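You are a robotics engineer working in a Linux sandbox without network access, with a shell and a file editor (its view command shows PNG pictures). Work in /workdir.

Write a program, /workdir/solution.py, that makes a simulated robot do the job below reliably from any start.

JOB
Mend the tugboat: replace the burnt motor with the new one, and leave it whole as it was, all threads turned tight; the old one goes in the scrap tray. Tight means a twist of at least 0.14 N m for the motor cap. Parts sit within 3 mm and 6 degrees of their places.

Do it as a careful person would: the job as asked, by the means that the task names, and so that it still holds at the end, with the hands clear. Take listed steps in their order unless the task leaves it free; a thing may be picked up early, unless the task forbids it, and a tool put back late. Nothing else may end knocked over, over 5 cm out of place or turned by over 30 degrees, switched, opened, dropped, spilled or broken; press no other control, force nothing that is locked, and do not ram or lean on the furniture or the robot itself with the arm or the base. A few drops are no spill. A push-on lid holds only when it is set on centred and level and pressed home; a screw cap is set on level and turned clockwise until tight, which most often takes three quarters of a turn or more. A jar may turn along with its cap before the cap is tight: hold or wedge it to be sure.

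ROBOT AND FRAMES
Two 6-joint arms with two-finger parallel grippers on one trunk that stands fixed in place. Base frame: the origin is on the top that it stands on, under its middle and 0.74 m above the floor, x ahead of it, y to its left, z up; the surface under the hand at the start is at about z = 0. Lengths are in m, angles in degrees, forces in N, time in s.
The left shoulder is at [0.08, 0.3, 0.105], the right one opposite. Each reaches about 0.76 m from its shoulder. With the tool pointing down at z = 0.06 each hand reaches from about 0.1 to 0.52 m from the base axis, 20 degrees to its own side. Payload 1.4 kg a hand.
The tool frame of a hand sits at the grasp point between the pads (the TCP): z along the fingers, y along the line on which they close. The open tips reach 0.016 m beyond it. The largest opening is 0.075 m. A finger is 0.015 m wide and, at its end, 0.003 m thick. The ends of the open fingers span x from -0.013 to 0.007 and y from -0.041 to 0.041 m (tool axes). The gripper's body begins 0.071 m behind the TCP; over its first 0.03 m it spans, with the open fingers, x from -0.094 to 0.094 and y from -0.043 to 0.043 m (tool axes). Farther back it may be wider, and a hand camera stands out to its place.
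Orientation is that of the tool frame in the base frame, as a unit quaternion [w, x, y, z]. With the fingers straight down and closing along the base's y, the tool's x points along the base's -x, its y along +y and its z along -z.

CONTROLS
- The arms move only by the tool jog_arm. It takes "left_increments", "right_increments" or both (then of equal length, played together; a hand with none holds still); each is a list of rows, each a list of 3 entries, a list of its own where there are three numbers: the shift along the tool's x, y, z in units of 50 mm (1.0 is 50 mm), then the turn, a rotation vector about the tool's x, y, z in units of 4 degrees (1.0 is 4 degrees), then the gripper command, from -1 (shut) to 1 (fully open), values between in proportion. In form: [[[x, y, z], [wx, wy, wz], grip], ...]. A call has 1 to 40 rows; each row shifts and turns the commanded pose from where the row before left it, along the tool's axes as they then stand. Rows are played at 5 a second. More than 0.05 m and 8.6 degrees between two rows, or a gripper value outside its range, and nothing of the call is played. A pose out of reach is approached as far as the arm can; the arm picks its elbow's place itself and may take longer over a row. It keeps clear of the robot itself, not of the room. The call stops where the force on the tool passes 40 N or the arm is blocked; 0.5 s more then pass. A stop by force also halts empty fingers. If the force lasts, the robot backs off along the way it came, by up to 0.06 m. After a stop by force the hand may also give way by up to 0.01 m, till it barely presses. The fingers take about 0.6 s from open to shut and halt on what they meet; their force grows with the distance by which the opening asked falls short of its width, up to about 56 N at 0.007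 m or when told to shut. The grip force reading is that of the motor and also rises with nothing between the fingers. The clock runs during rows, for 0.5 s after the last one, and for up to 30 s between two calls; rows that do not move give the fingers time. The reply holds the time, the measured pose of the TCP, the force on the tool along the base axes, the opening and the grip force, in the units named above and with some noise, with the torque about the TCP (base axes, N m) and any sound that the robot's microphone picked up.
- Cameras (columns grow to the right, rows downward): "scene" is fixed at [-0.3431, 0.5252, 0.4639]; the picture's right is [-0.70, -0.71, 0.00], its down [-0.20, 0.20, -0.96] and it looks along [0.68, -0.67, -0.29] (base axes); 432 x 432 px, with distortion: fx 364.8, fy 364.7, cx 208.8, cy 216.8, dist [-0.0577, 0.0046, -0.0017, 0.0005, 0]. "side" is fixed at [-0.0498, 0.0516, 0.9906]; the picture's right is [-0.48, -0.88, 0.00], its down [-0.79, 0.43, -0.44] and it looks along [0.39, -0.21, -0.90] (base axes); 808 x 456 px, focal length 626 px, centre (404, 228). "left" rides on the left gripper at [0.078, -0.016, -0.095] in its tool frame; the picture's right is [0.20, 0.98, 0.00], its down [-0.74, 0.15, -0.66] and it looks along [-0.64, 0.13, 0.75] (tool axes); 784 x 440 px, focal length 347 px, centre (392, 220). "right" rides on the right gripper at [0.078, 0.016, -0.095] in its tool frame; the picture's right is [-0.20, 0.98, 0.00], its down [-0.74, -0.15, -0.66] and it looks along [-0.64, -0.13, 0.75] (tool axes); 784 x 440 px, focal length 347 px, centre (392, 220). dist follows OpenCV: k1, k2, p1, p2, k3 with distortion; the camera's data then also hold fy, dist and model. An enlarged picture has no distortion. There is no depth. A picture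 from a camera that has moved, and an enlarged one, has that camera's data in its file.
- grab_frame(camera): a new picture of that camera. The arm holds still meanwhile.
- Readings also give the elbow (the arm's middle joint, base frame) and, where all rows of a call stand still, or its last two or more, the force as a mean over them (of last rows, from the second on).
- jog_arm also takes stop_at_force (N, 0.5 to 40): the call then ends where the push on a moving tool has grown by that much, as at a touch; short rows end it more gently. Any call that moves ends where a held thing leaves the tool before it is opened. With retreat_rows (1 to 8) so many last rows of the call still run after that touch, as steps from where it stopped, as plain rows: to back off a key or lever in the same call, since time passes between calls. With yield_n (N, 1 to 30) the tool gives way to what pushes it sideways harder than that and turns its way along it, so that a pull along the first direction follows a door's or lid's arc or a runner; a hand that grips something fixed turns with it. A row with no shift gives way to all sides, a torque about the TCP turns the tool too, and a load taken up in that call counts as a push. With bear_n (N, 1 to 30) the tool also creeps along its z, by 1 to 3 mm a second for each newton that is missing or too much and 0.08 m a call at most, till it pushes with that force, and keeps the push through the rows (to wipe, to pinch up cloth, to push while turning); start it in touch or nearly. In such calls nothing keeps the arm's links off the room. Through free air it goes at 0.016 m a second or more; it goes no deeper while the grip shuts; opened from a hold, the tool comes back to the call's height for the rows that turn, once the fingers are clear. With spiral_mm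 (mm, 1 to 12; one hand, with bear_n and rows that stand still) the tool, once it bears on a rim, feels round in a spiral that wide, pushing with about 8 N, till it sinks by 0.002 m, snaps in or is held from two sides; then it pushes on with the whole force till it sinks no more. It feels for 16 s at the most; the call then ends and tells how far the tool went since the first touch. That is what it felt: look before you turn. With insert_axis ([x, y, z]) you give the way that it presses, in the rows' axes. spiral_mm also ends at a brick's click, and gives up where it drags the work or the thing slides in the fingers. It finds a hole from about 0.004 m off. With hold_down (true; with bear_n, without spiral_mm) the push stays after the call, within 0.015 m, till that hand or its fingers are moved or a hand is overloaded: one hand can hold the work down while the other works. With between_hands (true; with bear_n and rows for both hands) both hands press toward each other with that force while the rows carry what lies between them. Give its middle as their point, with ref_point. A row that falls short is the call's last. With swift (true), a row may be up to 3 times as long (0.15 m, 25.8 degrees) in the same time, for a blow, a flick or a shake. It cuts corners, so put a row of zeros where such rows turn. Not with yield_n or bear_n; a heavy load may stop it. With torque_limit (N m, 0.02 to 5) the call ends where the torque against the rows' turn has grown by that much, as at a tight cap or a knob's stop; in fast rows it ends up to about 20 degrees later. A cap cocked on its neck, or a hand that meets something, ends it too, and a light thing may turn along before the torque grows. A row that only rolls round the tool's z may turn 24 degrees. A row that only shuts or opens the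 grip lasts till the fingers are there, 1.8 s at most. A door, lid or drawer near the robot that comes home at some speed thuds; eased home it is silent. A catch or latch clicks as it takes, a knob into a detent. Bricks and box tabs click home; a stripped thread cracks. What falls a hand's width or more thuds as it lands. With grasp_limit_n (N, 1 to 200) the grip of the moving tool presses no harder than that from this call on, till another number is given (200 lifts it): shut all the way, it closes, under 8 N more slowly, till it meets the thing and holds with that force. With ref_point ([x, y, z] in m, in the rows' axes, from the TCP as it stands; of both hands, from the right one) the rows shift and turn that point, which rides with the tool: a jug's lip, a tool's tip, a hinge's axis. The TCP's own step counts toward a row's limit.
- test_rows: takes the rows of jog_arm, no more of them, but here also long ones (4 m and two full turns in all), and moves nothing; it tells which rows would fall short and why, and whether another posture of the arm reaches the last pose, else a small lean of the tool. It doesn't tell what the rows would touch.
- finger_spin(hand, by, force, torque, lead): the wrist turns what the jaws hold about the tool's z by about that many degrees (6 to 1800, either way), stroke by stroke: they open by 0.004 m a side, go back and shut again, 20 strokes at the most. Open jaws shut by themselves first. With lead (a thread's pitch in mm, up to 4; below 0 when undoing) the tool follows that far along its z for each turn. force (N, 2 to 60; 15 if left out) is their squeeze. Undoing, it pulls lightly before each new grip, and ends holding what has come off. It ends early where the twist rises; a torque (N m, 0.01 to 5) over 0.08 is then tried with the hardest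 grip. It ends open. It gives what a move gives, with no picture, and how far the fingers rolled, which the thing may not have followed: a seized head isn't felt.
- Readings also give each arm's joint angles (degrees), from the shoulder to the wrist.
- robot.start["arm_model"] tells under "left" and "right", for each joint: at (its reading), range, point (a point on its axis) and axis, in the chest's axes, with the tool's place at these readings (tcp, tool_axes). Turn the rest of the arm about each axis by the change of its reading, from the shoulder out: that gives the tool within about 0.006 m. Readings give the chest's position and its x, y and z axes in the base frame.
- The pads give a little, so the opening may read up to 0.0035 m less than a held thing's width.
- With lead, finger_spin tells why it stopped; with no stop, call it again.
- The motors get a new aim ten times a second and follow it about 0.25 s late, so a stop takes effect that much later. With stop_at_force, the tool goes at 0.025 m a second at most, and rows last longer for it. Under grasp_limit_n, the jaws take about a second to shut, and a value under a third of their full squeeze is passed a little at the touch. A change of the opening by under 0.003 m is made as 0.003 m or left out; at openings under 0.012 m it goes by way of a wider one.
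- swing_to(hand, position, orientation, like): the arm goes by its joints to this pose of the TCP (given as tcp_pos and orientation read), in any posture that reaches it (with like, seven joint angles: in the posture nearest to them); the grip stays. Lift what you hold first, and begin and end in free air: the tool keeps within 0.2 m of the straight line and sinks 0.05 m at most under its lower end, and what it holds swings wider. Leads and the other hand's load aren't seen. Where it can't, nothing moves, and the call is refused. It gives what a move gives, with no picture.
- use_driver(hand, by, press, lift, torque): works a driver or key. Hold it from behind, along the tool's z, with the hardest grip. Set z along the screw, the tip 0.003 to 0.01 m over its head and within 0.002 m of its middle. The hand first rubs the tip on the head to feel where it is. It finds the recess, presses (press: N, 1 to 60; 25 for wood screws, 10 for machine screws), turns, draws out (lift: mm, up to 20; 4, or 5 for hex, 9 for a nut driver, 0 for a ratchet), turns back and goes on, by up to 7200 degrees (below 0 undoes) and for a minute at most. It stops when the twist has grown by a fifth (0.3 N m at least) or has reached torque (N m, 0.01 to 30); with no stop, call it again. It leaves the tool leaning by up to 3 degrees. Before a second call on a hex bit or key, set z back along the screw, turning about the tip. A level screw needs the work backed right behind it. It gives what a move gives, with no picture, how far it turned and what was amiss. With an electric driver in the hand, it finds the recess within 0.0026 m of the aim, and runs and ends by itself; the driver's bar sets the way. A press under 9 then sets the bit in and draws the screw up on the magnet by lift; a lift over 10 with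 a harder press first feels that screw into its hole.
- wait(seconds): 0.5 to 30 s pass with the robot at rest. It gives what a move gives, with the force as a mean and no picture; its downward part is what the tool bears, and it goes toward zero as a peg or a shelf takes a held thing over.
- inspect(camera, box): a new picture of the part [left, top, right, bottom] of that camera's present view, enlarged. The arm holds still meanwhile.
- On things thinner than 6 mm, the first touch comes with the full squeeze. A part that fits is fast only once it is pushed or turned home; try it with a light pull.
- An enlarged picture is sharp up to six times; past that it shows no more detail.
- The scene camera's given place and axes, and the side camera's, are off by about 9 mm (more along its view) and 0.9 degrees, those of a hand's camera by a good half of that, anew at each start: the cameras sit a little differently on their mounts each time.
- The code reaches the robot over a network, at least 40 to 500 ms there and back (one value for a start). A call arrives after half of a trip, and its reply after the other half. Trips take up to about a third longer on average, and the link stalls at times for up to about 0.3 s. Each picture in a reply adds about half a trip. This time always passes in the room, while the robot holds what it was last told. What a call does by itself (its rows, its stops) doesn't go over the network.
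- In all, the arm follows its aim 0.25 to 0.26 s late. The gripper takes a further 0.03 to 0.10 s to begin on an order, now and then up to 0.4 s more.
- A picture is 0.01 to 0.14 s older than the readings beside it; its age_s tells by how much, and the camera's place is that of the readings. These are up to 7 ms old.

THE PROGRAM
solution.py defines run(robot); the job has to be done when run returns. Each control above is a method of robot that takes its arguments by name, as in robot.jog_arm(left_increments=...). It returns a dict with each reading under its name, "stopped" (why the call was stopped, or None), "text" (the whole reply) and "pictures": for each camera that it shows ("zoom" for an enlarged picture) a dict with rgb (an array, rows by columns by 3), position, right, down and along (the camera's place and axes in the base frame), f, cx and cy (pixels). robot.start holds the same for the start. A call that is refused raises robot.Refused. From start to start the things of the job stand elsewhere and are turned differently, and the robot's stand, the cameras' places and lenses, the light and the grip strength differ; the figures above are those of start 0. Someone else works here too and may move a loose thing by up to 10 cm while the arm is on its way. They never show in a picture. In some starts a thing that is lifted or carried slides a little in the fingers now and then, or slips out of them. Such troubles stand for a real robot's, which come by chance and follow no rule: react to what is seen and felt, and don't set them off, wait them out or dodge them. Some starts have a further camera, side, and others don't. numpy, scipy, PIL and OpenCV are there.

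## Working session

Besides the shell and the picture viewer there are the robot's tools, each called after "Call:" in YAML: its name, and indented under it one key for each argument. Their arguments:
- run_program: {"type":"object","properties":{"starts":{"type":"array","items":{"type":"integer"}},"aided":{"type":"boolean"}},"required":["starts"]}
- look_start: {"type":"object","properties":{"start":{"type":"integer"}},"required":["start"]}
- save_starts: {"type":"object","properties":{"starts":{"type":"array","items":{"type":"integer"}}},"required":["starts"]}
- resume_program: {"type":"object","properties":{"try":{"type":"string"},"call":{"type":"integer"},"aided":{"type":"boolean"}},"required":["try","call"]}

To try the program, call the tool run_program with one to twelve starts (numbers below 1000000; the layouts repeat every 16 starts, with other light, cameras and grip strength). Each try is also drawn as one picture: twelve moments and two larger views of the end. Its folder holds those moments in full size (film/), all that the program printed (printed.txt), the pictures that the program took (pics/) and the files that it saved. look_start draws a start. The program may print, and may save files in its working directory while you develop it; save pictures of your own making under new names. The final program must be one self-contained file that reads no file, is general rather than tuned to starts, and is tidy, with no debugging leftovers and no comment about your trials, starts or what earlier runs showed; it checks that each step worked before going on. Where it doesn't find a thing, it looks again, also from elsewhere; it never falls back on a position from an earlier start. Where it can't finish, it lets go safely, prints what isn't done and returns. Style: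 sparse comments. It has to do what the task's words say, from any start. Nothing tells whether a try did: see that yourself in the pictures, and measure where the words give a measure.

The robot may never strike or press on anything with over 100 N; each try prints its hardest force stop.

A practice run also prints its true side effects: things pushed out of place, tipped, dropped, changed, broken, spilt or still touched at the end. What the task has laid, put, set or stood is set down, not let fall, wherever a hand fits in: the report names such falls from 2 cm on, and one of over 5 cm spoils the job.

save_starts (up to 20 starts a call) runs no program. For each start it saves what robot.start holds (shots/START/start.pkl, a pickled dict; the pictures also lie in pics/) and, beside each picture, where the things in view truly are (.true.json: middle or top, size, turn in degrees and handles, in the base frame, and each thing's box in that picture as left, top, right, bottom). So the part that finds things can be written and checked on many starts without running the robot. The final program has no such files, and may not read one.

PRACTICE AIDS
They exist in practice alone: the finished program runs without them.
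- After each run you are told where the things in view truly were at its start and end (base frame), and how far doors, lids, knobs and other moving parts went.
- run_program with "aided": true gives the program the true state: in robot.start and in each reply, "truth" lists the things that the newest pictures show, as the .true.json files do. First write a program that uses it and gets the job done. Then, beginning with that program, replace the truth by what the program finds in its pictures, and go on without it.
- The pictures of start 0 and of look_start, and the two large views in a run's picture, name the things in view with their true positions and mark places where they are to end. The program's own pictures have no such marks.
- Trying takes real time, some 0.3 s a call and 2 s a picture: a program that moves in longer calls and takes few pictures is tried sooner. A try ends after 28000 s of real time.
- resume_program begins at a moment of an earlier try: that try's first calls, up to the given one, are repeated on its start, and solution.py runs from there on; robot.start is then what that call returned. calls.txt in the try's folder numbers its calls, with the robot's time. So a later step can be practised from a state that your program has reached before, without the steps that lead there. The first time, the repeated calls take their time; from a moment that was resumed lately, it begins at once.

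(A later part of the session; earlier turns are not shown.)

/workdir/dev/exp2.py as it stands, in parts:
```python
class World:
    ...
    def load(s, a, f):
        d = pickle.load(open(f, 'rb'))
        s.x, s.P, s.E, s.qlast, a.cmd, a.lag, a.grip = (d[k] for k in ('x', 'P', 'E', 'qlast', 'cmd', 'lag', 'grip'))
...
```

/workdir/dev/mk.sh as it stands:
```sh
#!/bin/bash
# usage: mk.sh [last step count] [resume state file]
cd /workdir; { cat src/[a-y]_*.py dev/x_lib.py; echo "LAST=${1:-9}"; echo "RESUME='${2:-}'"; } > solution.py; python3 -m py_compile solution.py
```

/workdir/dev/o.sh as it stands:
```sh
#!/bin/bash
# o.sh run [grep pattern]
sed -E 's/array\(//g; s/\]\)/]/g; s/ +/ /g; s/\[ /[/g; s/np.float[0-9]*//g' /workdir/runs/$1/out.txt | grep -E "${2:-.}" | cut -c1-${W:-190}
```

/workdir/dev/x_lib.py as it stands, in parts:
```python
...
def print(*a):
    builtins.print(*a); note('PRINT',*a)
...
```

```bash
cd /workdir; sed -n 200,400p src/h_job.py; sed -n 75,111p src/d_model.py
```

```text
        self.watch(arm, part)
        self.steer(arm, part, tool(part.rise - 0.008), 0.003, 3)
        self.steer(arm, part, tool(part.rim + 0.004), 0.002, 2)
        inside = part.rim - 0.0026
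        for attempt in range(12):
            self.check_room(arm, part, tool(0)())
            if part.height > part.rim - 0.0007 or attempt:
                arm.land(tool(part.rim - 0.004, trim + self.dice.normal(0, 0.0001 * attempt, 2))(), free=False)
                self.watch(arm, part)
            miss = apply(inv(self.boat.T), part.T[:3, 3])[:2]
            note('insert', part.name, trim * 1e3, miss * 1e3, round(part.height * 1e3, 1), arm.force)
            if inside < part.height < part.rim - 0.0005:
                arm.send([arm.bearing(arm.q, force) for force in (3, 5, 7, 9)], 2)
                self.watch(arm, part)
                note('insert', part.name, 'pressed', round(part.height * 1e3, 1), arm.force)
            if part.height < inside:
                arm.line(shift(z=min(part.sunk - 0.006 - part.height, -0.002)) @ arm.T, 0.004, free=False)
                self.watch(arm, part)
                note('insert', part.name, 'lowered', round(part.height * 1e3, 1), arm.force)
                if part.height < max(part.sunk, part.rim - 0.004):
                    break
            trim = trim - np.clip(miss, -0.003, 0.003) * max(0.3, 0.7 / (attempt + 1))
        else:
            raise Mishap(f'the {part.name} would not go in')
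        if part is self.cabin:
            self.snap(arm)
        self.let_go(arm, part, self.boat)
        part.local = seat @ shift(z=min(part.height, part.sunk))
        self.watch(arm, part)
        note('seated', part.name, untwist(seat, part.local) * 1e3)
        if not self.holds(self.boat, part):
            raise Mishap(f'the {part.name} is not in its seat')

    def snap(self, arm):
        """Presses the cabin until it is heard to snap home."""
        q, arm.heard = arm.q, ''
        for force in range(14, 44, 4):
            stopped = arm.send([arm.bearing(q, force)], 2)
            note('press', force, arm.force, arm.torque, arm.heard)
            if 'snap' in arm.heard or stopped or norm(arm.force) > 33:
                break
        self.snapped = 'snap' in arm.heard
        if not self.snapped:
            raise Mishap('the cabin did not snap home')

    def holds(self, where, part):
        """Whether a part is in the boat, in the tray, or (for None) on the table."""
        if where is self.boat:
            return part.on is where and part.straight and part.height < part.sunk and (part is not self.cabin or self.snapped)
        return part.on is None and (where is None or where.contains(part.place))

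    def targets(self, part, where):
        if where is None:
            return self.spots(part, UPRIGHT if part.round else SPINS, 10)
        self.find(where)
        poses = part.seat[None] if where is self.boat else shift(z=Tray.FLOOR) @ part.rests
        return where.T @ poses, 1 - poses[:, 2, 2]

    def carry(self, part, where):
        """Takes a part one leg of the way to where it belongs; tells whether it was there already.
        One that has fallen into its place is taken up again and set down, if the fingers can get at it."""
        if self.holds(where, part) and not (where and part.retakes):
            return True
        arm, part.retakes = part.on, max(part.retakes - 1, 0)
        final = targets, extra = self.targets(part, where)
        if arm not in self.arms:
            choice = self.choose(part, *final)
            if choice is None:
                self.look((part.place + self.boat.place) * [0.5, 0.5, 0])
                raise Mishap(f'no grasp was found for the {part.name}')
            arm, tool, targets, extra = choice
            grasp = inv(part.T) @ tool
            self.reach(arm, part, grasp)
            self.clasp(arm, part)
            self.lift(arm, part, grasp)
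        T = self.target(arm, targets, extra) if self.measure(arm, part) else None
        if T is None:
            self.put_aside(arm)
        elif targets is final[0] and where is self.boat:
            self.insert(arm, T)
        else:
            self.set_down(arm, T, where if targets is final[0] else None)
        return False

    def put_aside(self, arm):
        T = self.target(arm, *self.spots(arm.load, arm.load.rests, 10))
        if T is None:
            raise Trouble(f'no place was found for the {arm.load.name}')
        self.set_down(arm, T)

    def turn(self, sense):
        """Turns the cap stroke by stroke: off (1) until it can be lifted, or on (-1) until it stops
        and the fingers slide round it, which takes well over the twist that is asked."""
        cap, (arm, grasp, angles) = self.cap, self.stroke()
        angles = angles[::sense]
        climb = (angles - angles[0]) / 360 * cap.PITCH

        def tool(angle, height):
            return self.boat.T @ pose(rz(angle), shift(z=height)[..., :3, 3]) @ cap.seat @ grasp

        cap.local, hard = pose(rz(angles[0]), cap.local[:3, 3]), 0
        self.reach(arm, cap, grasp)
        for _ in range(int(1.6 * cap.THREAD / abs(climb[-1])) + 2):
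            height = np.clip(cap.height, 0, cap.THREAD)
            self.clasp(arm, cap)
            for piece in np.array_split(np.arange(len(angles)), 1 if sense > 0 else len(angles) // 7 + 1):
                arm.follow(arm.ik(tool(angles[piece], height + climb[piece] + 0.002 * sense)), free=False)
                angle, end = angles[piece[-1]], np.clip(height + climb[piece[-1]], 0, cap.THREAD)
                hard = hard + 1 + (arm.torque[2] > 0.45) if sense < 0 and arm.torque[2] > 0.3 else 0
                note('stroked', sense, angle, round(cap.height * 1e3, 1), arm.torque, arm.force, (untwist(tool(angle, end), arm.T)[:3] * 1e3).round(1))
                if hard > 1:
                    break
            if sense > 0 and end > cap.THREAD - 0.0015:
                arm.line(tool(angle, end + 0.011), 0.004, free=False)
                rose = arm.T[2, 3] - tool(angle, end)[2, 3]
                note('pulled', rose * 1e3, arm.force)
                if rose > 0.005:
                    cap.local = pose(rz(angle)) @ cap.seat @ shift(z=end)
                    return self.lift(arm, cap, grasp)
            cap.local = pose(rz(angles[0])) @ cap.seat @ shift(z=end)
            if hard > 1:
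                self.let_go(arm, cap)
                self.watch(arm, cap)
                note('seated', 'cap', cap.height * 1e3)
                return
            arm.line(tool(angle, end), free=False)
            arm.fingers(cap.opening)
            arm.follow(arm.ik(tool(angles[::-2], end)))
            self.settle(arm, cap, lambda: tool(angles[0], np.clip(cap.height, 0, cap.THREAD)))
        raise Mishap('the cap did not come off' if sense > 0 else 'the cap did not get tight')

    def take_cap_off(self):
        if self.cap.on is self.boat and self.cap.straight:
            self.turn(1)
        return self.carry(self.cap, None)

    def screw_cap_on(self):
        """A cap that stops short is turned once more; one that has jammed is taken off, to be set on anew."""
        if not self.carry(self.cap, self.boat):
            return False
        self.turn(-1)
        if self.cap.height > 0.001:
            self.turn(-1)
        if self.cap.height > 0.002:
            self.turn(1)
        return self.cap.on is self.boat

    def persist(self, part, action):
        """Repeats an action, finding its part again where need be, until it tells that it is done."""
        for _ in range(20):
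            try:
                self.find(part)
                if action():
                    return
            except Mishap as mishap:
                print(f'Trying again: {mishap}.')
                self.busy.barred.append(self.busy.q)
                if not self.busy.load:
                    self.busy.fingers(part.opening)
                self.raise_hand(self.busy, part.rise)
        raise Trouble(f'the {part.name} gave too much trouble')

    def bring(self, part, where):
        self.persist(part, lambda: self.carry(part, where))

    def leave(self):
        """Sets down what is still held and takes the hand away."""
        if self.busy and self.busy.load:
            self.put_aside(self.busy)
        if self.busy:
            self.go(self.busy, self.busy.posture(self.PARK))

    def steps(self):
        return [('find the boat, the tray and the new motor', self.survey),
                ('take the cabin off', lambda: self.bring(self.cabin, None)),
                ('take the cap off', lambda: self.persist(self.cap, self.take_cap_off)),
                ('put the burnt motor in the tray', lambda: self.bring(self.old, self.tray)),
                ('put the new motor in', lambda: self.bring(self.new, self.boat)),
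                ('screw the cap on tight', lambda: self.persist(self.cap, self.screw_cap_on)),
                ('put the cabin back', lambda: self.bring(self.cabin, self.boat))]


def run(robot):
    job = Job(robot)
    left = job.steps()
    try:
        while left:
            note('STEP', left[0][0])
            left[0][1]()
            left.pop(0)
        print('The tugboat is mended.')
    except Exception as trouble:
        print(f'Stopped: {trouble}. Not done: ' + '; '.join(name for name, _ in left) + '.')
    try:
        job.leave()
    except Exception as trouble:
        print(f'The hands could not be taken away: {trouble}.')
    parts = [Solid(box(-50, 50, -37, 37, 0, 22) + box(-47, 47, -40, 40, 0, 22), ORANGE)]
    walls = [box(-50, 50, s * 36, s * 40, 0, 22) for s in (-1, 1)] + [box(s * 46, s * 50, -40, 40, 0, 22) for s in (-1, 1)]
    return parts, [Solid(b) for b in walls + [box(-50, 50, -40, 40, 0, 4)]]


def leaflet_model(x0, x1):
    """A leaning sheet with its foot on the x axis, solid down to the table; fingertips may pass its toe."""
    return Solid([(x, y, z) for x in (x0, x1) for y, z in ((14, 0), (14, 24), (152, 267), (195, 267), (195, 0))])


def hand_model(width, slack=0.0):
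    tip = [(7, 0, 16), (7, 2.8, 16.5), (-4.2, 0, 16.4), (-4.2, 2, 15.4), (7.3, 0, -11.3), (7.3, 7.5, -11.3),
           (-45, 0, -32), (-45, 2, -34)]
    root = [(7.3, 0.5, -11.3), (7.3, 7.5, -11.3), (-45, 0.5, -33), (7.7, 22.5, -48), (7.7, 0.5, -48),
            (-60, 1, -48), (-60, 8, -48)]
    parts = [Solid(box(-100, 9, -70, 70, -90, -58), DARK, False)]
    for s in (-1, 1):
        for shape in (tip, root, box(-62, 8, 0, 23, -64, -48)):
            corners = [(x, s * (width * 500 + 0.16 + y + (slack if y > 1 else -slack)), z + slack) for x, y, z in shape]
            parts.append(Solid(corners, DARK, shape in (tip, root)))
    return parts


def hand_balls(width, eye):
    """Balls (x, y, z, radius) that stand for the hand, its fingertips' way in, its camera and its line of sight."""
    finger = [(1, -4, 11, 4), (7, 3, 16, 0), (-5, 2, 16, 0), (7, 5, 2, 0), (-20, 2, 0, 1), (7, 8, -12, 1), (-32, 2, -14, 2),
              (-45, 3, -27, 3), (7, 15, -30, 2), (-20, 8, -30, 2), (7, 23, -48, 3), (-25, 15, -48, 3), (-60, 8, -40, 3)]
    balls = [(x, s * (width * 500 + y), z, r) for x, y, z, r in finger for s in (-1, 1)]
    balls += [(x, y, z, 4) for x, z in ((-96, -50), (-75, -47), (-45, -62), (-20, -62), (6, -62), (6, -90), (-96, -72))
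              for y in (-43, -21, 0, 21, 43)]
    balls += [(-46, 0, -110, 33), (-46, 0, -140, 33), (-44, 0, -170, 42), (25, 0, -118, 18), (55, 0, -118, 18)]
    sight = [[*eye[:3, 3] * k, 0.003] for k in (0.3, 0.5, 0.7)]
    return np.r_[np.array(balls) / 1000, sight, [[*apply(eye, [0, 0, -0.014]), 0.023]]]


TRUNK = [((0, 0, 0), (0, 0, 0.015), 0.056), ((0, 0, 0), (0, 0, 0.1), 0.042), ((0, 0, 0.1), (-0.12, 0, 0.55), 0.03)]
GUARDED = [((0, 0, 0), (0, 0, 0.05), 0.068)] + [((0.05, y, 0), (0.05, y, 0.014), 0.125) for y in (-0.3, 0.3)]
```

```bash
cd /workdir; ls runs/075_start242 runs/075_start242/pics | head -150 | tr '\n' ' '; sed -n 215,341p runs/075_start242/calls.txt | tr '\n' ';'; dev/mk.sh
```

```text
runs/075_start242: calls.txt film film.png pics printed.txt solution.py  runs/075_start242/pics: 000_left.json 000_left.png 000_right.json 000_right.png 000_scene.json 000_scene.png 000_side.json 000_side.png 001_right.json 001_right.png 003_right.json 003_right.png 004_left.json 004_left.png 007_left.json 007_left.png 010_right.json 010_right.png 011_zoom.json 011_zoom.png 013_zoom.json 013_zoom.png 014_zoom.json 014_zoom.png 018_left.json 018_left.png 021_left.json 021_left.png 025_right.json 025_right.png 029_right.json 029_right.png 030_zoom.json 030_zoom.png 032_right.json 032_right.png 033_right.json 033_right.png 036_right.json 036_right.png 037_right.json 037_right.png 039_right.json 039_right.png 040_right.json 040_right.png 043_right.json 043_right.png 044_right.json 044_right.png 048_right.json 048_right.png 051_right.json 051_right.png 052_right.json 052_right.png 059_zoom.json 059_zoom.png 066_left.json 066_left.png 067_zoom.json 067_zoom.png 069_left.json 069_left.png 070_zoom.json 070_zoom.png 073_left.json 073_left.png 074_zoom.json 074_zoom.png 076_left.json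 076_left.png 077_zoom.json 077_zoom.png 080_left.json 080_left.png 081_zoom.json 081_zoom.png 092_left.json 092_left.png 093_zoom.json 093_zoom.png 104_left.json 104_left.png 105_zoom.json 105_zoom.png 107_left.json 107_left.png 108_zoom.json 108_zoom.png 111_left.json 111_left.png 112_zoom.json 112_zoom.png 123_left.json 123_left.png 124_zoom.json 124_zoom.png 126_left.json 126_left.png 127_zoom.json 127_zoom.png 129_left.json 129_left.png 130_zoom.json 130_zoom.png 143_left.json 143_left.png 144_zoom.json 144_zoom.png 146_left.json 146_left.png 147_zoom.json 147_zoom.png 149_left.json 149_left.png 150_zoom.json 150_zoom.png 162_left.json 162_left.png 163_zoom.json 163_zoom.png 165_left.json 165_left.png 166_zoom.json 166_zoom.png 168_left.json 168_left.png 169_zoom.json 169_zoom.png 176_zoom.json 176_zoom.png 178_left.json 178_left.png 179_zoom.json 179_zoom.png 186_zoom.json 186_zoom.png 189_left.json 189_left.png 190_zoom.json 215 424.3 s grab_frame;216 424.7 s inspect;217 426.8 s jog_arm;218 428.5 s jog_arm;219 429.6 s jog_arm;220 430.8 s jog_arm;221 433.1 s jog_arm;222 433.3 s inspect;223 439.8 s jog_arm;224 449.7 s jog_arm;225 451.7 s jog_arm;226 451.9 s inspect;227 453.0 s jog_arm;228 454.2 s jog_arm;229 455.1 s jog_arm;230 461.3 s jog_arm;231 470.6 s jog_arm;232 475.7 s jog_arm;233 487.9 s jog_arm;234 489.2 s jog_arm;235 489.4 s inspect;236 491.5 s jog_arm;237 491.6 s inspect;238 493.9 s jog_arm;239 494.1 s inspect;240 496.1 s jog_arm;241 496.3 s inspect;242 498.4 s jog_arm;243 498.5 s inspect;244 500.6 s jog_arm;245 500.7 s inspect;246 502.9 s jog_arm;247 503.1 s inspect;248 505.4 s jog_arm;249 507.7 s jog_arm;250 507.8 s inspect;251 511.0 s jog_arm;252 511.1 s inspect;253 515.8 s jog_arm;254 515.9 s grab_frame;255 516.6 s inspect;256 518.5 s jog_arm;257 520.6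 s jog_arm;258 522.2 s jog_arm;259 523.3 s jog_arm;260 524.5 s jog_arm;261 526.8 s jog_arm;262 526.9 s inspect;263 533.4 s jog_arm;264 542.7 s jog_arm;265 542.9 s inspect;266 545.2 s jog_arm;267 545.3 s inspect;268 547.6 s jog_arm;269 547.8 s inspect;270 550.1 s jog_arm;271 552.4 s jog_arm;272 552.6 s inspect;273 556.0 s jog_arm;274 556.2 s grab_frame;275 556.8 s inspect;276 558.9 s jog_arm;277 560.7 s jog_arm;278 561.8 s jog_arm;279 563.0 s jog_arm;280 565.3 s jog_arm;281 565.5 s inspect;282 572.2 s jog_arm;283 574.7 s jog_arm;284 576.5 s jog_arm;285 576.7 s inspect;286 578.2 s jog_arm;287 580.6 s jog_arm;288 587.0 s jog_arm;289 588.7 s jog_arm;290 590.8 s jog_arm;291 597.3 s jog_arm;292 598.9 s jog_arm;293 600.4 s jog_arm;294 606.5 s jog_arm;295 608.1 s jog_arm;296 609.0 s jog_arm;297 615.1 s jog_arm;298 616.6 s jog_arm;299 617.5 s jog_arm;300 617.6 s inspect;301 619.1 s jog_arm;302 620.0 s jog_arm;303 626.0 s jog_arm;304 627.3 s jog_arm;305 628.1 s jog_arm;306 628.3 s inspect;307 629.8 s jog_arm;308 631.2 s jog_arm;309 637.5 s jog_arm;310 638.8 s jog_arm;311 638.9 s inspect;312 640.4 s jog_arm;313 641.3 s jog_arm;314 647.7 s jog_arm;315 649.1 s jog_arm;316 649.3 s inspect;317 650.8 s jog_arm;318 651.6 s jog_arm;319 657.9 s jog_arm;320 659.6 s jog_arm;321 661.0 s jog_arm;322 667.5 s jog_arm;323 669.2 s jog_arm;324 670.1 s jog_arm;325 676.8 s jog_arm;326 678.1 s jog_arm;327 678.9 s jog_arm;328 679.1 s inspect;329 680.6 s jog_arm;330 681.4 s jog_arm;331 688.5 s jog_arm;332 690.4 s jog_arm;333 691.2 s jog_arm;334 697.8 s jog_arm;335 699.2 s jog_arm;336 699.4 s inspect;337 700.9 s jog_arm;338 701.7 s jog_arm;339 708.2 s jog_arm;340 710.0 s jog_arm;341 710.9 s jog_arm;
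```

Call:
run_program:
  starts: [242]

```text
start 242: the program ran to its end; ended at 703 s after 402 calls; force stops 0; side effects: none; picture: runs/076_start242/film.png
truly, at the start (base frame, m): new motor middle [0.073, 0.104, 0.018], turned 86.0 degrees; boat cabin middle [0.217, 0.132, 0.08], turned -45.0 degrees; scrap tray top [0.298, -0.048, 0.004], turned -45.0 degrees; leaflet middle [0.394, 0.236, 0.133], turned -57.0 degrees; scrap tray middle [0.298, -0.048, 0.011], turned -45.0 degrees; motor stand middle [0.019, 0.161, 0.006], turned -45.0 degrees
truly, at the end (base frame, m): new motor middle [0.217, 0.133, 0.063], turned 145.0 degrees; motor cap middle [0.217, 0.132, 0.071], turned -53.0 degrees; boat cabin middle [0.217, 0.132, 0.08], turned -45.0 degrees; burnt motor middle [0.297, -0.051, 0.022], turned -89.0 degrees; scrap tray top [0.298, -0.048, 0.004], turned -45.0 degrees; leaflet middle [0.394, 0.236, 0.133], turned -57.0 degrees; motor stand middle [0.019, 0.161, 0.006], turned -45.0 degrees; scrap tray middle [0.298, -0.048, 0.011], turned -45.0 degrees; push pin middle [-0.017, 0.451, 0.017], turned -45.0 degrees; drive link middle [-0.041, 0.428, 0.017], turned -45.0 degrees; link stand middle [-0.05, 0.456, 0.009], turned -45.0 degrees; drive motor middle [-0.096, 0.371, 0.008], turned -49.0 degrees; drive link middle [-0.079, 0.467, 0.017], turned -45.0 degrees; drive cover middle [-0.123, 0.287, 0.006], turned -42.0 degrees; drive motor middle [-0.138, 0.413, 0.008], turned -39.0 degrees
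The tugboat is mended.
```

```bash
cd /workdir; cat mont.py | head -30; ls runs/075_start242/pics | grep png | awk -F_ '$1>=208' | tr '\n' ' '; cat runs/075_start242/pics/254_*.json; W=200 dev/o.sh 076_start242 'STEP|choose|target|set ' | tail -30
```

```text
import sys
from PIL import Image
def mont(files,cols,out,scale=1.0):
    ims=[Image.open(f).convert('RGB') for f in files]
    w=int(max(i.width for i in ims)*scale);h=int(max(i.height for i in ims)*scale)
    rows=(len(ims)+cols-1)//cols
    M=Image.new('RGB',(w*cols,h*rows))
    for k,i in enumerate(ims):
        if scale!=1: i=i.resize((int(i.width*scale),int(i.height*scale)),Image.LANCZOS)
        M.paste(i,(w*(k%cols),h*(k//cols)))
    M.save(out)
if __name__=='__main__':
    mont(sys.argv[4:],int(sys.argv[2]),sys.argv[1],float(sys.argv[3]))
209_left.png 210_zoom.png 216_zoom.png 219_zoom.png 222_zoom.png 224_zoom.png 226_zoom.png 234_right.png 235_zoom.png 240_zoom.png 242_zoom.png 244_zoom.png 246_zoom.png 249_zoom.png 251_left.png 252_zoom.png 259_zoom.png 264_zoom.png 274_zoom.png 276_zoom.png 278_zoom.png 280_zoom.png 282_zoom.png 284_zoom.png 287_zoom.png 290_zoom.png 292_zoom.png 294_right.png 295_zoom.png 302_zoom.png 306_zoom.png 308_zoom.png 310_zoom.png 313_zoom.png 315_right.png 316_zoom.png 323_zoom.png 327_zoom.png 343_zoom.png 349_zoom.png 355_zoom.png 360_zoom.png 373_zoom.png 381_zoom.png [0] STEP find the boat, the tray and the new motor
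[18] STEP take the cabin off
[18] choose cabin right 0 5 2.2 1.5 48
[46] target cabin 1.1 [177.12 -9.53 0. ]
[51] set cabin [-1.83 0.08 -0.76 3.51 3.38 2.11] [0.8 0.8 5.7]
[55] STEP take the cap off
[135] target cap 1.9 [360.38 44.22 0. ]
[141] set cap [0.95 -2.3 -2.36 0.4 -4.15 -3.2 ] [3.1 -1.7 12.3]
[145] STEP put the burnt motor in the tray
[145] choose burnt motor left 22 1 1.5 1.0 25
[164] target burnt motor 0.9 [299.08 -55.9 5.49]
[169] set burnt motor [0.63 0.72 -0.15 -2.25 0.45 3.34] [4.6 -4.1 10.1]
[173] STEP put the new motor in
[173] choose new motor left 14 1 3.2 2.2 1
[183] target new motor 1.2 [218.81 130.97 45.38]
[206] STEP screw the cap on tight
[206] choose cap left 23 1 2.0 1.1 1
[218] target cap 1.2 [218.88 131.01 55.98]
[354] STEP put the cabin back
[354] choose cabin left 0 1 2.3 1.6 1
[368] target cabin 0.9 [218.69 131.19 43.98]cat: 'runs/075_start242/pics/254_*.json': No such file or directory
```

```bash
cd /workdir/runs/075_start242; python3 ../../mont.py /tmp/m.png 4 0.4 pics/{251_left,252_zoom,259_zoom,264_zoom,274_zoom,284_zoom,294_right,295_zoom,302_zoom,306_zoom,313_zoom,315_right,316_zoom,323_zoom,327_zoom,343_zoom}.png; python3 - <<'E'
import json,glob
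for f in sorted(glob.glob('pics/*.json')):
    n=int(f.split('/')[1][:3])
    if n>=246:
        d=json.load(open(f)); print(f,[round(x,3) for x in d['position']],[round(x,2) for x in d['along']])
E
```

```text
pics/246_zoom.json [-0.012, 0.11, 0.12] [0.63, -0.15, -0.76]
pics/249_zoom.json [-0.012, 0.111, 0.154] [0.63, -0.16, -0.76]
pics/251_left.json [-0.09, 0.172, 0.169] [0.42, -0.06, -0.9]
pics/252_zoom.json [-0.09, 0.172, 0.169] [0.42, -0.07, -0.9]
pics/259_zoom.json [-0.075, 0.165, 0.18] [0.28, -0.01, -0.96]
pics/264_zoom.json [-0.033, 0.176, 0.186] [0.05, -0.3, -0.95]
pics/274_zoom.json [0.053, 0.079, 0.108] [-0.7, 0.63, -0.32]
pics/276_zoom.json [0.053, 0.08, 0.094] [-0.7, 0.64, -0.31]
pics/278_zoom.json [0.053, 0.08, 0.07] [-0.71, 0.63, -0.31]
pics/280_zoom.json [0.047, 0.081, 0.073] [-0.7, 0.64, -0.31]
pics/282_zoom.json [0.049, 0.079, 0.07] [-0.69, 0.65, -0.31]
pics/284_zoom.json [0.047, 0.08, 0.067] [-0.7, 0.64, -0.31]
pics/287_zoom.json [0.048, 0.079, 0.068] [-0.7, 0.64, -0.31]
pics/290_zoom.json [0.051, 0.081, 0.093] [-0.69, 0.65, -0.32]
pics/292_zoom.json [0.051, 0.081, 0.121] [-0.69, 0.64, -0.33]
pics/294_right.json [0.078, -0.023, 0.124] [0.16, 0.82, -0.55]
pics/295_zoom.json [0.078, -0.023, 0.124] [0.16, 0.82, -0.55]
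pics/302_zoom.json [0.078, -0.019, 0.123] [0.15, 0.82, -0.55]
pics/306_zoom.json [-0.005, 0.113, 0.141] [0.81, -0.14, -0.56]
pics/308_zoom.json [-0.007, 0.113, 0.123] [0.82, -0.13, -0.55]
pics/310_zoom.json [-0.007, 0.114, 0.101] [0.82, -0.13, -0.56]
pics/313_zoom.json [-0.005, 0.114, 0.128] [0.82, -0.15, -0.56]
pics/315_right.json [-0.115, 0.137, 0.134] [0.81, -0.16, -0.57]
pics/316_zoom.json [-0.115, 0.137, 0.134] [0.81, -0.16, -0.57]
pics/323_zoom.json [-0.109, 0.137, 0.129] [0.81, -0.16, -0.56]
pics/327_zoom.json [-0.145, 0.057, 0.145] [0.78, 0.38, -0.5]
pics/343_zoom.json [-0.162, 0.041, 0.223] [0.68, 0.46, -0.57]
pics/349_zoom.json [-0.162, 0.04, 0.222] [0.68, 0.46, -0.57]
pics/355_zoom.json [-0.162, 0.042, 0.22] [0.67, 0.46, -0.57]
pics/360_zoom.json [-0.163, 0.043, 0.22] [0.67, 0.47, -0.57]
pics/373_zoom.json [-0.164, 0.046, 0.219] [0.67, 0.47, -0.58]
pics/381_zoom.json [-0.164, 0.047, 0.219] [0.66, 0.48, -0.58]
```

View /tmp/m.png

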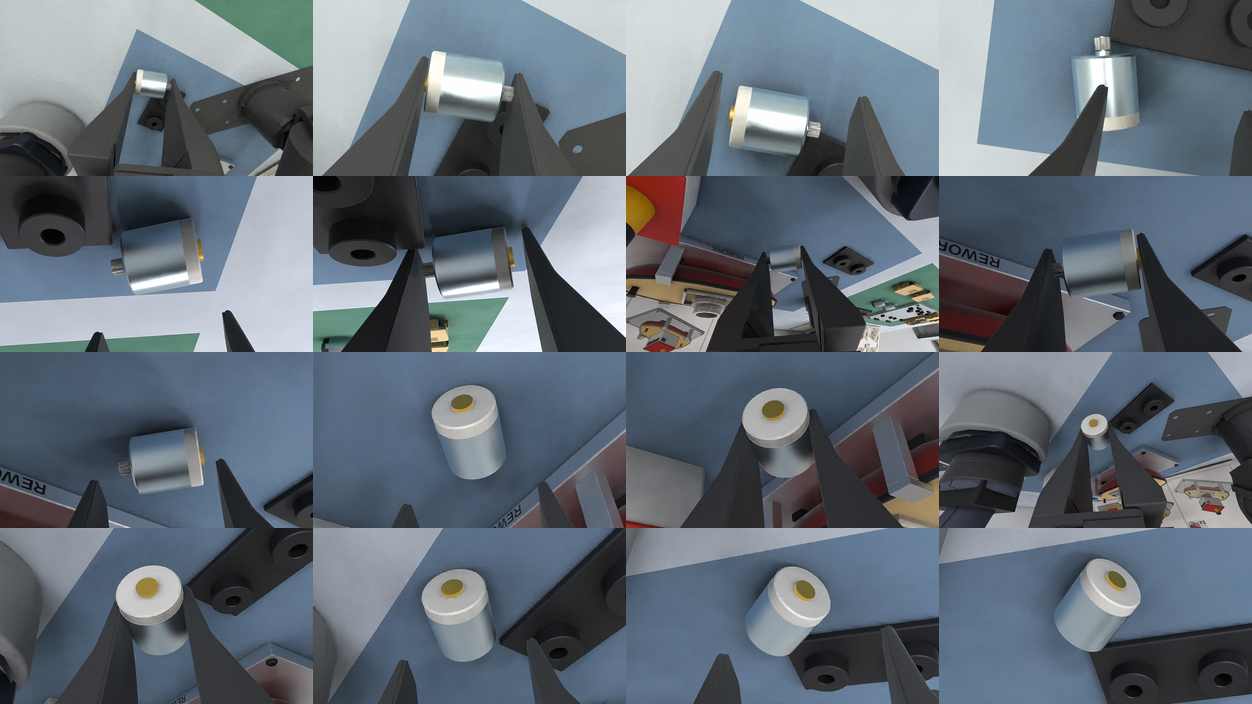

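```bash
cd /workdir; sed -n 168,214p runs/075_start242/calls.txt | tr '\n' ';'; ls runs/076_start242/*.pkl; cat src/e_things.py; cat dev/dbg.py
```

```text
168 326.2 s inspect;169 328.3 s jog_arm;170 328.5 s grab_frame;171 329.1 s inspect;172 331.3 s jog_arm;173 333.6 s jog_arm;174 333.8 s inspect;175 340.3 s jog_arm;176 340.5 s grab_frame;177 340.8 s inspect;178 342.9 s jog_arm;179 344.4 s jog_arm;180 345.4 s jog_arm;181 347.1 s jog_arm;182 349.4 s jog_arm;183 349.6 s inspect;184 351.2 s jog_arm;185 357.2 s jog_arm;186 357.4 s inspect;187 359.7 s jog_arm;188 359.8 s inspect;189 361.9 s jog_arm;190 362.0 s inspect;191 364.3 s jog_arm;192 364.5 s inspect;193 367.3 s jog_arm;194 369.9 s jog_arm;195 371.4 s jog_arm;196 373.7 s jog_arm;197 379.9 s jog_arm;198 384.0 s jog_arm;199 384.1 s grab_frame;200 386.9 s inspect;201 394.8 s jog_arm;202 398.8 s jog_arm;203 406.9 s jog_arm;204 407.1 s inspect;205 409.2 s jog_arm;206 409.3 s inspect;207 411.6 s jog_arm;208 411.8 s inspect;209 413.9 s jog_arm;210 414.1 s inspect;211 416.4 s jog_arm;212 418.6 s jog_arm;213 418.8 s inspect;214 424.1 s jog_arm;runs/076_start242/log.pkl
runs/076_start242/state0.pkl
runs/076_start242/state145.pkl
runs/076_start242/state173.pkl
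runs/076_start242/state18.pkl
runs/076_start242/state206.pkl
runs/076_start242/state354.pkl
runs/076_start242/state402.pkl
runs/076_start242/state55.pkl


# Things

SPINS = pose(rz(np.arange(0, 360, 15)))
UPRIGHT = np.eye(4)[None]


def lying(length, radius):
    return SPINS @ pose(ry(-90), [length / 2, 0, radius])


def leaning(leans, point, pad):
    """Tool poses that put a point of the pads on a point of a thing, leaning about the closing line."""
    return pose(ry(leans) @ DOWN, point) @ shift(*np.negative(pad))


class Thing:
    """Something that rests on the table, sits in the boat or rides in a hand."""
    hue, ground, round = 0, ANY, False

    def __init__(self, name, shape, grain, rests):
        self.name, (self.model, self.bulk), self.grain, self.rests = name, shape, grain, rests
        self.corners = np.concatenate([solid.v for solid in self.bulk])
        self.middle = (self.corners.min(0) + self.corners.max(0)) / 2
        self.radius = norm(self.corners - self.middle, axis=1).max()
        self.mark, self.on, self.local, self.last = self.middle, None, None, None

    @property
    def T(self):
        return self.local if self.on is None else self.on.T @ self.local

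    @property
    def place(self):
        return apply(self.T, self.middle)

    def put(self, T, on=None):
        T = T if on is None else inv(on.T) @ T
        self.on, self.local = on, pose(rotv(logr(T[:3, :3])), T[:3, 3])

    def clearance(self, places):
        """How far places on the table are from its footprint."""
        hull = ConvexHull(apply(self.T, self.corners)[:, :2]).equations
        return (places[:, :2] @ hull[:, :2].T + hull[:, 2]).max(1)

    def resembles(self, view, T):
        return True

    def lose(self):
        self.last, self.on, self.local = self.place, None, None


class Tray(Thing):
    FLOOR = 0.004

    def __init__(self):
        super().__init__('tray', tray_model(), 0.001, SPINS[:12])

    def contains(self, place):
        return self.local is not None and (abs(apply(inv(self.T), place)[:2]) < [0.046, 0.036]).all()


class Boat(Thing):
    """Its cabin belongs to its model until that is lifted off."""
    ground = MAT

    def __init__(self):
        self.hull, bulk = boat_model()
        cabin = [Solid(apply(Cabin.seat, s.v) * 1000, s.colour) for s in cabin_model()[0]]
        super().__init__('boat', (self.hull + cabin, bulk), 0.001, SPINS)
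        self.mark = np.array([0, 0, 0.092])


class Part(Thing):
    """A thing that the hand takes. Over its seat in the boat it comes to lie below the height sunk,
    clears the rim at the height rim, and everything else at the height rise."""
    retakes = 0

    def drawbacks(self, grasps, eye):
        return 0

    def width(self, tool):
        """How wide it is between the fingers of a tool at this pose."""
        return np.ptp(apply(inv(tool) @ self.T, np.concatenate([s.v for s in self.model]))[:, 1])

    @property
    def height(self):
        """How far it stands above its seat."""
        return self.T[2, 3] - self.seat[2, 3]

    @property
    def straight(self):
        """On the boat: whether it stands upright over its seat."""
        return norm(self.local[:2, 3]) < 0.004 and self.local[2, 2] > 0.99

    def alike(self, poses):
        """All poses in which it looks as in these."""
        return (poses[:, None] @ SPINS).reshape(-1, 4, 4) if self.round else poses


class Cabin(Part):
    opening, force, seat, sunk, rim, rise = 0.075, 35, shift(z=0.044), 0.0026, 0.005, 0.053

    def __init__(self):
        super().__init__('cabin', cabin_model(), 0.0006, SPINS)
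        self.mark = np.array([0, 0, 0.048])
        grasps = leaning(np.arange(-20, 31, 10), self.mark - [0, 0, 0.0014], [-0.009, 0, -0.005])
        self.grasps = np.r_[grasps, pose(rz(180)) @ grasps]


class Cap(Part):
    opening, force, seat, sunk, rim, rise = 0.06, 25, shift(z=0.056), 0.0075, 0.01, 0.035
    hue, round = 2, True
    PITCH, THREAD = 0.002, 0.006

    def __init__(self):
        super().__init__('cap', cap_model(), 0.0008, np.r_[UPRIGHT, lying(0.029, 0.0198)])
        flat = np.array([50, 60, 75, 90, 105, 120])
        self.grasps = leaning(np.r_[-20, -10, 0, 10, 20, 30, 45, flat, -flat], [0, 0, 0.018], [0, 0, 0.005])

    def drawbacks(self, grasps, eye):
        """The flat grasps are meant for a cap that lies on its side."""
        return 2.0 * (grasps[:, 2, 2] > -0.67)


class Motor(Part):
    force, seat, sunk, rim, rise = 40, shift(z=0.0454), 0.004, 0.0136, 0.034
    hue, round = None, True

    def __init__(self, name, can, end):
        super().__init__(name, motor_model(can, end), 0.0004, np.r_[UPRIGHT, lying(0.0352, 0.012)])
        self.shiny = can is ANY
        leans = np.array([-45, -30, -15, 0, 15, 30, 45, 52, 60, 75, 90, 105, 120])
        leans = np.r_[leans, -leans[leans > 50]]
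        grasps = leaning(leans, [0, 0, 0], [0.0015, 0, 0.011])
        lowest = apply(grasps, [[0.007, 0, 0.016], [-0.005, 0, 0.016]])[..., 2].min(-1)
        by_the_ends = pose(ry(90) @ rz(np.array([-90, 90])), [0, 0, 0.0176]) @ grasps[3]
        self.grasps = np.r_[shift(z=np.where(abs(leans) <= 60, 0.024 - lowest, 0.021)) @ grasps, by_the_ends]

    @property
    def opening(self):
        """The fingers have little room where it stands beside the trunk."""
        return 0.034 if self.local is not None and norm(self.place[:2]) < 0.1 and self.T[2, 2] > 0.9 else 0.042

    def drawbacks(self, grasps, eye):
        """A shiny motor is hard to measure when it is seen along its axis."""
        sight = apply(grasps, eye[:3, 3]) - self.middle
        return 8 * self.shiny * np.exp(-(np.arccos(abs(sight[:, 2]) / norm(sight, axis=1)) / 0.3) ** 2)

    def resembles(self, view, T):
        """The new motor has a light end, the burnt one a dark end."""
        end = apply(T, np.array(ring(12, 31) + ring(8, 33.6)) / 1000)
        shade = np.median(view.sample(view.pixels(end[np.argsort(norm(end, axis=1))[:16]])[None]))
        note('shade', self.name, shade)
        return (shade > 0.45) == self.shiny
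import json,pickle,glob,os,time,warnings
KEEP=[]; QUIET=False
def note(*a,keep=None):
    if keep is not None: KEEP.append(keep); del KEEP[:-30]
    elif not QUIET: print(*a)
for _n in sorted(glob.glob('/workdir/src/[a-y]_*.py')): exec(compile(open(_n).read(),_n,'exec'))
from PIL import Image
np.set_printoptions(precision=2,suppress=True,linewidth=200,legacy='1.25')
warnings.simplefilter('ignore')
def load_run(d):
    d=d if os.path.isdir(d) else '/workdir/runs/'+d
    log=pickle.load(open(d+'/log.pkl','rb'))
    files=sorted((f for f in glob.glob(d+'/pics/*.png') if not os.path.basename(f).startswith('000')),key=lambda f:int(os.path.basename(f).split('_')[0]))
    n=sum(len(l['r']['pictures']) for l in log); files=files[-n:]
    out=[];last=None;k=0
    for l in log:
        if 'left_tcp_pos' in l['r']: last=l['r']
        for c,p in l['r']['pictures'].items():
            p=dict(p); p['file']=files[k]; k+=1
            out.append((l,last,p))
    return log,out
def rgb(p): return np.array(Image.open(p['file']).convert('RGB'))
def paint(view,scale=1):
    o=(np.clip(view.img/np.percentile(view.img,99),0,1)**0.8*255).astype('uint8')
    return cv2.resize(o,None,fx=scale,fy=scale,interpolation=cv2.INTER_CUBIC)
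def draw(k,width=None):
    fit,view,outline,good=k; scale=(width or view.size[0])/view.size[0]; o=paint(view,scale)
    for p,g in zip(view.pixels(apply(fit.T,outline.points)),good):
        cv2.circle(o,tuple(((p+0.5)*scale*16-8).astype(int)),16,(0,255,0) if g else (255,0,255),-1,cv2.LINE_AA,4)
    return o
def wire(o,view,scene,scale=1,col=(0,255,255)):
    for s,T in scene:
        P=apply(T,s.v)
        if P[:,2].min()<0.001: continue
        hull=cv2.convexHull(((view.pixels(P)+0.5)*scale-0.5).astype('f4'))
        cv2.polylines(o,[(hull*16).astype('i4')],True,col,1,cv2.LINE_AA,4)
def sheet(ims,cols,out='/tmp/a.png'):
    h=max(i.shape[0] for i in ims);w=max(i.shape[1] for i in ims)
    M=np.zeros((h*((len(ims)+cols-1)//cols),w*cols,3),'uint8')
    for k,i in enumerate(ims): M[h*(k//cols):h*(k//cols)+i.shape[0],w*(k%cols):w*(k%cols)+i.shape[1]]=i
    Image.fromarray(M).save(out)
def truth(n):
    out={}
    for f in glob.glob(f'/workdir/shots/{n}/pics/*.true.json'):
        for t in json.load(open(f))['things']: out[t['name']]=t
    return out
class Fake:
    def __init__(s,start): s.start=start; s.Refused=Exception
def restore(j,d):
    every=j.things+j.arms; at=lambda i: None if i is None else every[i]
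    for a,x in zip(j.arms,d['arms']): a.__dict__.update(x); a.load=at(x['load'])
    for t,(on,local,last) in zip(j.things,d['things']): t.on,t.local,t.last=at(on),local,last
    j.doubt,j.busy,j.fixtures=d['doubt'],at(d['busy']),[(Solid(v*1000),T) for v,T in d['fixtures']]
    j.boat.model=j.boat.hull if d.get('open',j.cabin.on is not j.boat or j.old.on is not j.boat) else Boat().model
    if 'seen' in d: j.chart.seen,j.chart.bare=d['seen'],d['bare']
def job_of(run):
    st=pickle.load(open('/workdir/shots/1/start.pkl','rb'))
    fs=sorted(glob.glob(f'/workdir/runs/{run}/state*.pkl'),key=lambda f:int(f.split('state')[-1][:-4]))
    d=pickle.load(open(fs[-1],'rb')); st['arm_model']=d['model']
    j=Job(Fake(st)); restore(j,d); return j
def at_call(j,pics,n,but=()):
    l,last,p=[x for x in pics if x[0]['n']==n][0]
    restore(j,l['state']); arm=[a for a in j.arms if a.side==l['kw']['camera']][0]
    view=View(np.float32(rgb(p))*arm.gain,p['f'],np.array([p['cx'],p['cy']])-0.5)
    return arm,view
def plot(series,w=520,h=380,title=''):
    o=np.full((h,w,3),255,'uint8'); X=np.concatenate([s[0] for s in series]); Y=np.concatenate([s[1] for s in series])
    x0,x1,y0,y1=X.min(),X.max()+1e-9,Y.min(),Y.max()+1e-9
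    px=lambda x,y:(int(35+(x-x0)/(x1-x0)*(w-45)),int(h-20-(y-y0)/(y1-y0)*(h-40)))
    for lo,hi,ax in((x0,x1,0),(y0,y1,1)):
        st=10**np.floor(np.log10((hi-lo)/3)); st*=5 if (hi-lo)/st>20 else 2 if (hi-lo)/st>10 else 1
        for t in np.arange(np.ceil(lo/st),hi/st)*st:
            a,b=(px(t,y0),px(t,y1)) if ax==0 else (px(x0,t),px(x1,t)); cv2.line(o,a,b,(220,220,220),1)
            cv2.putText(o,f'{t:.3g}',(a[0]-10,h-5) if ax==0 else (0,a[1]+4),0,0.35,(0,0,0),1,cv2.LINE_AA)
    for k,s in enumerate(series):
        col=[(0,0,200),(220,0,0),(0,150,0),(200,120,0),(150,0,150),(0,150,150)][k%6]; P=[px(x,y) for x,y in zip(*s[:2])]
        for p in P: cv2.circle(o,p,2,col,-1,cv2.LINE_AA)
        if len(s)>2: cv2.polylines(o,[np.array(P)],False,col,1,cv2.LINE_AA)
    cv2.putText(o,title,(45,14),0,0.5,(0,0,0),1,cv2.LINE_AA); return o
```

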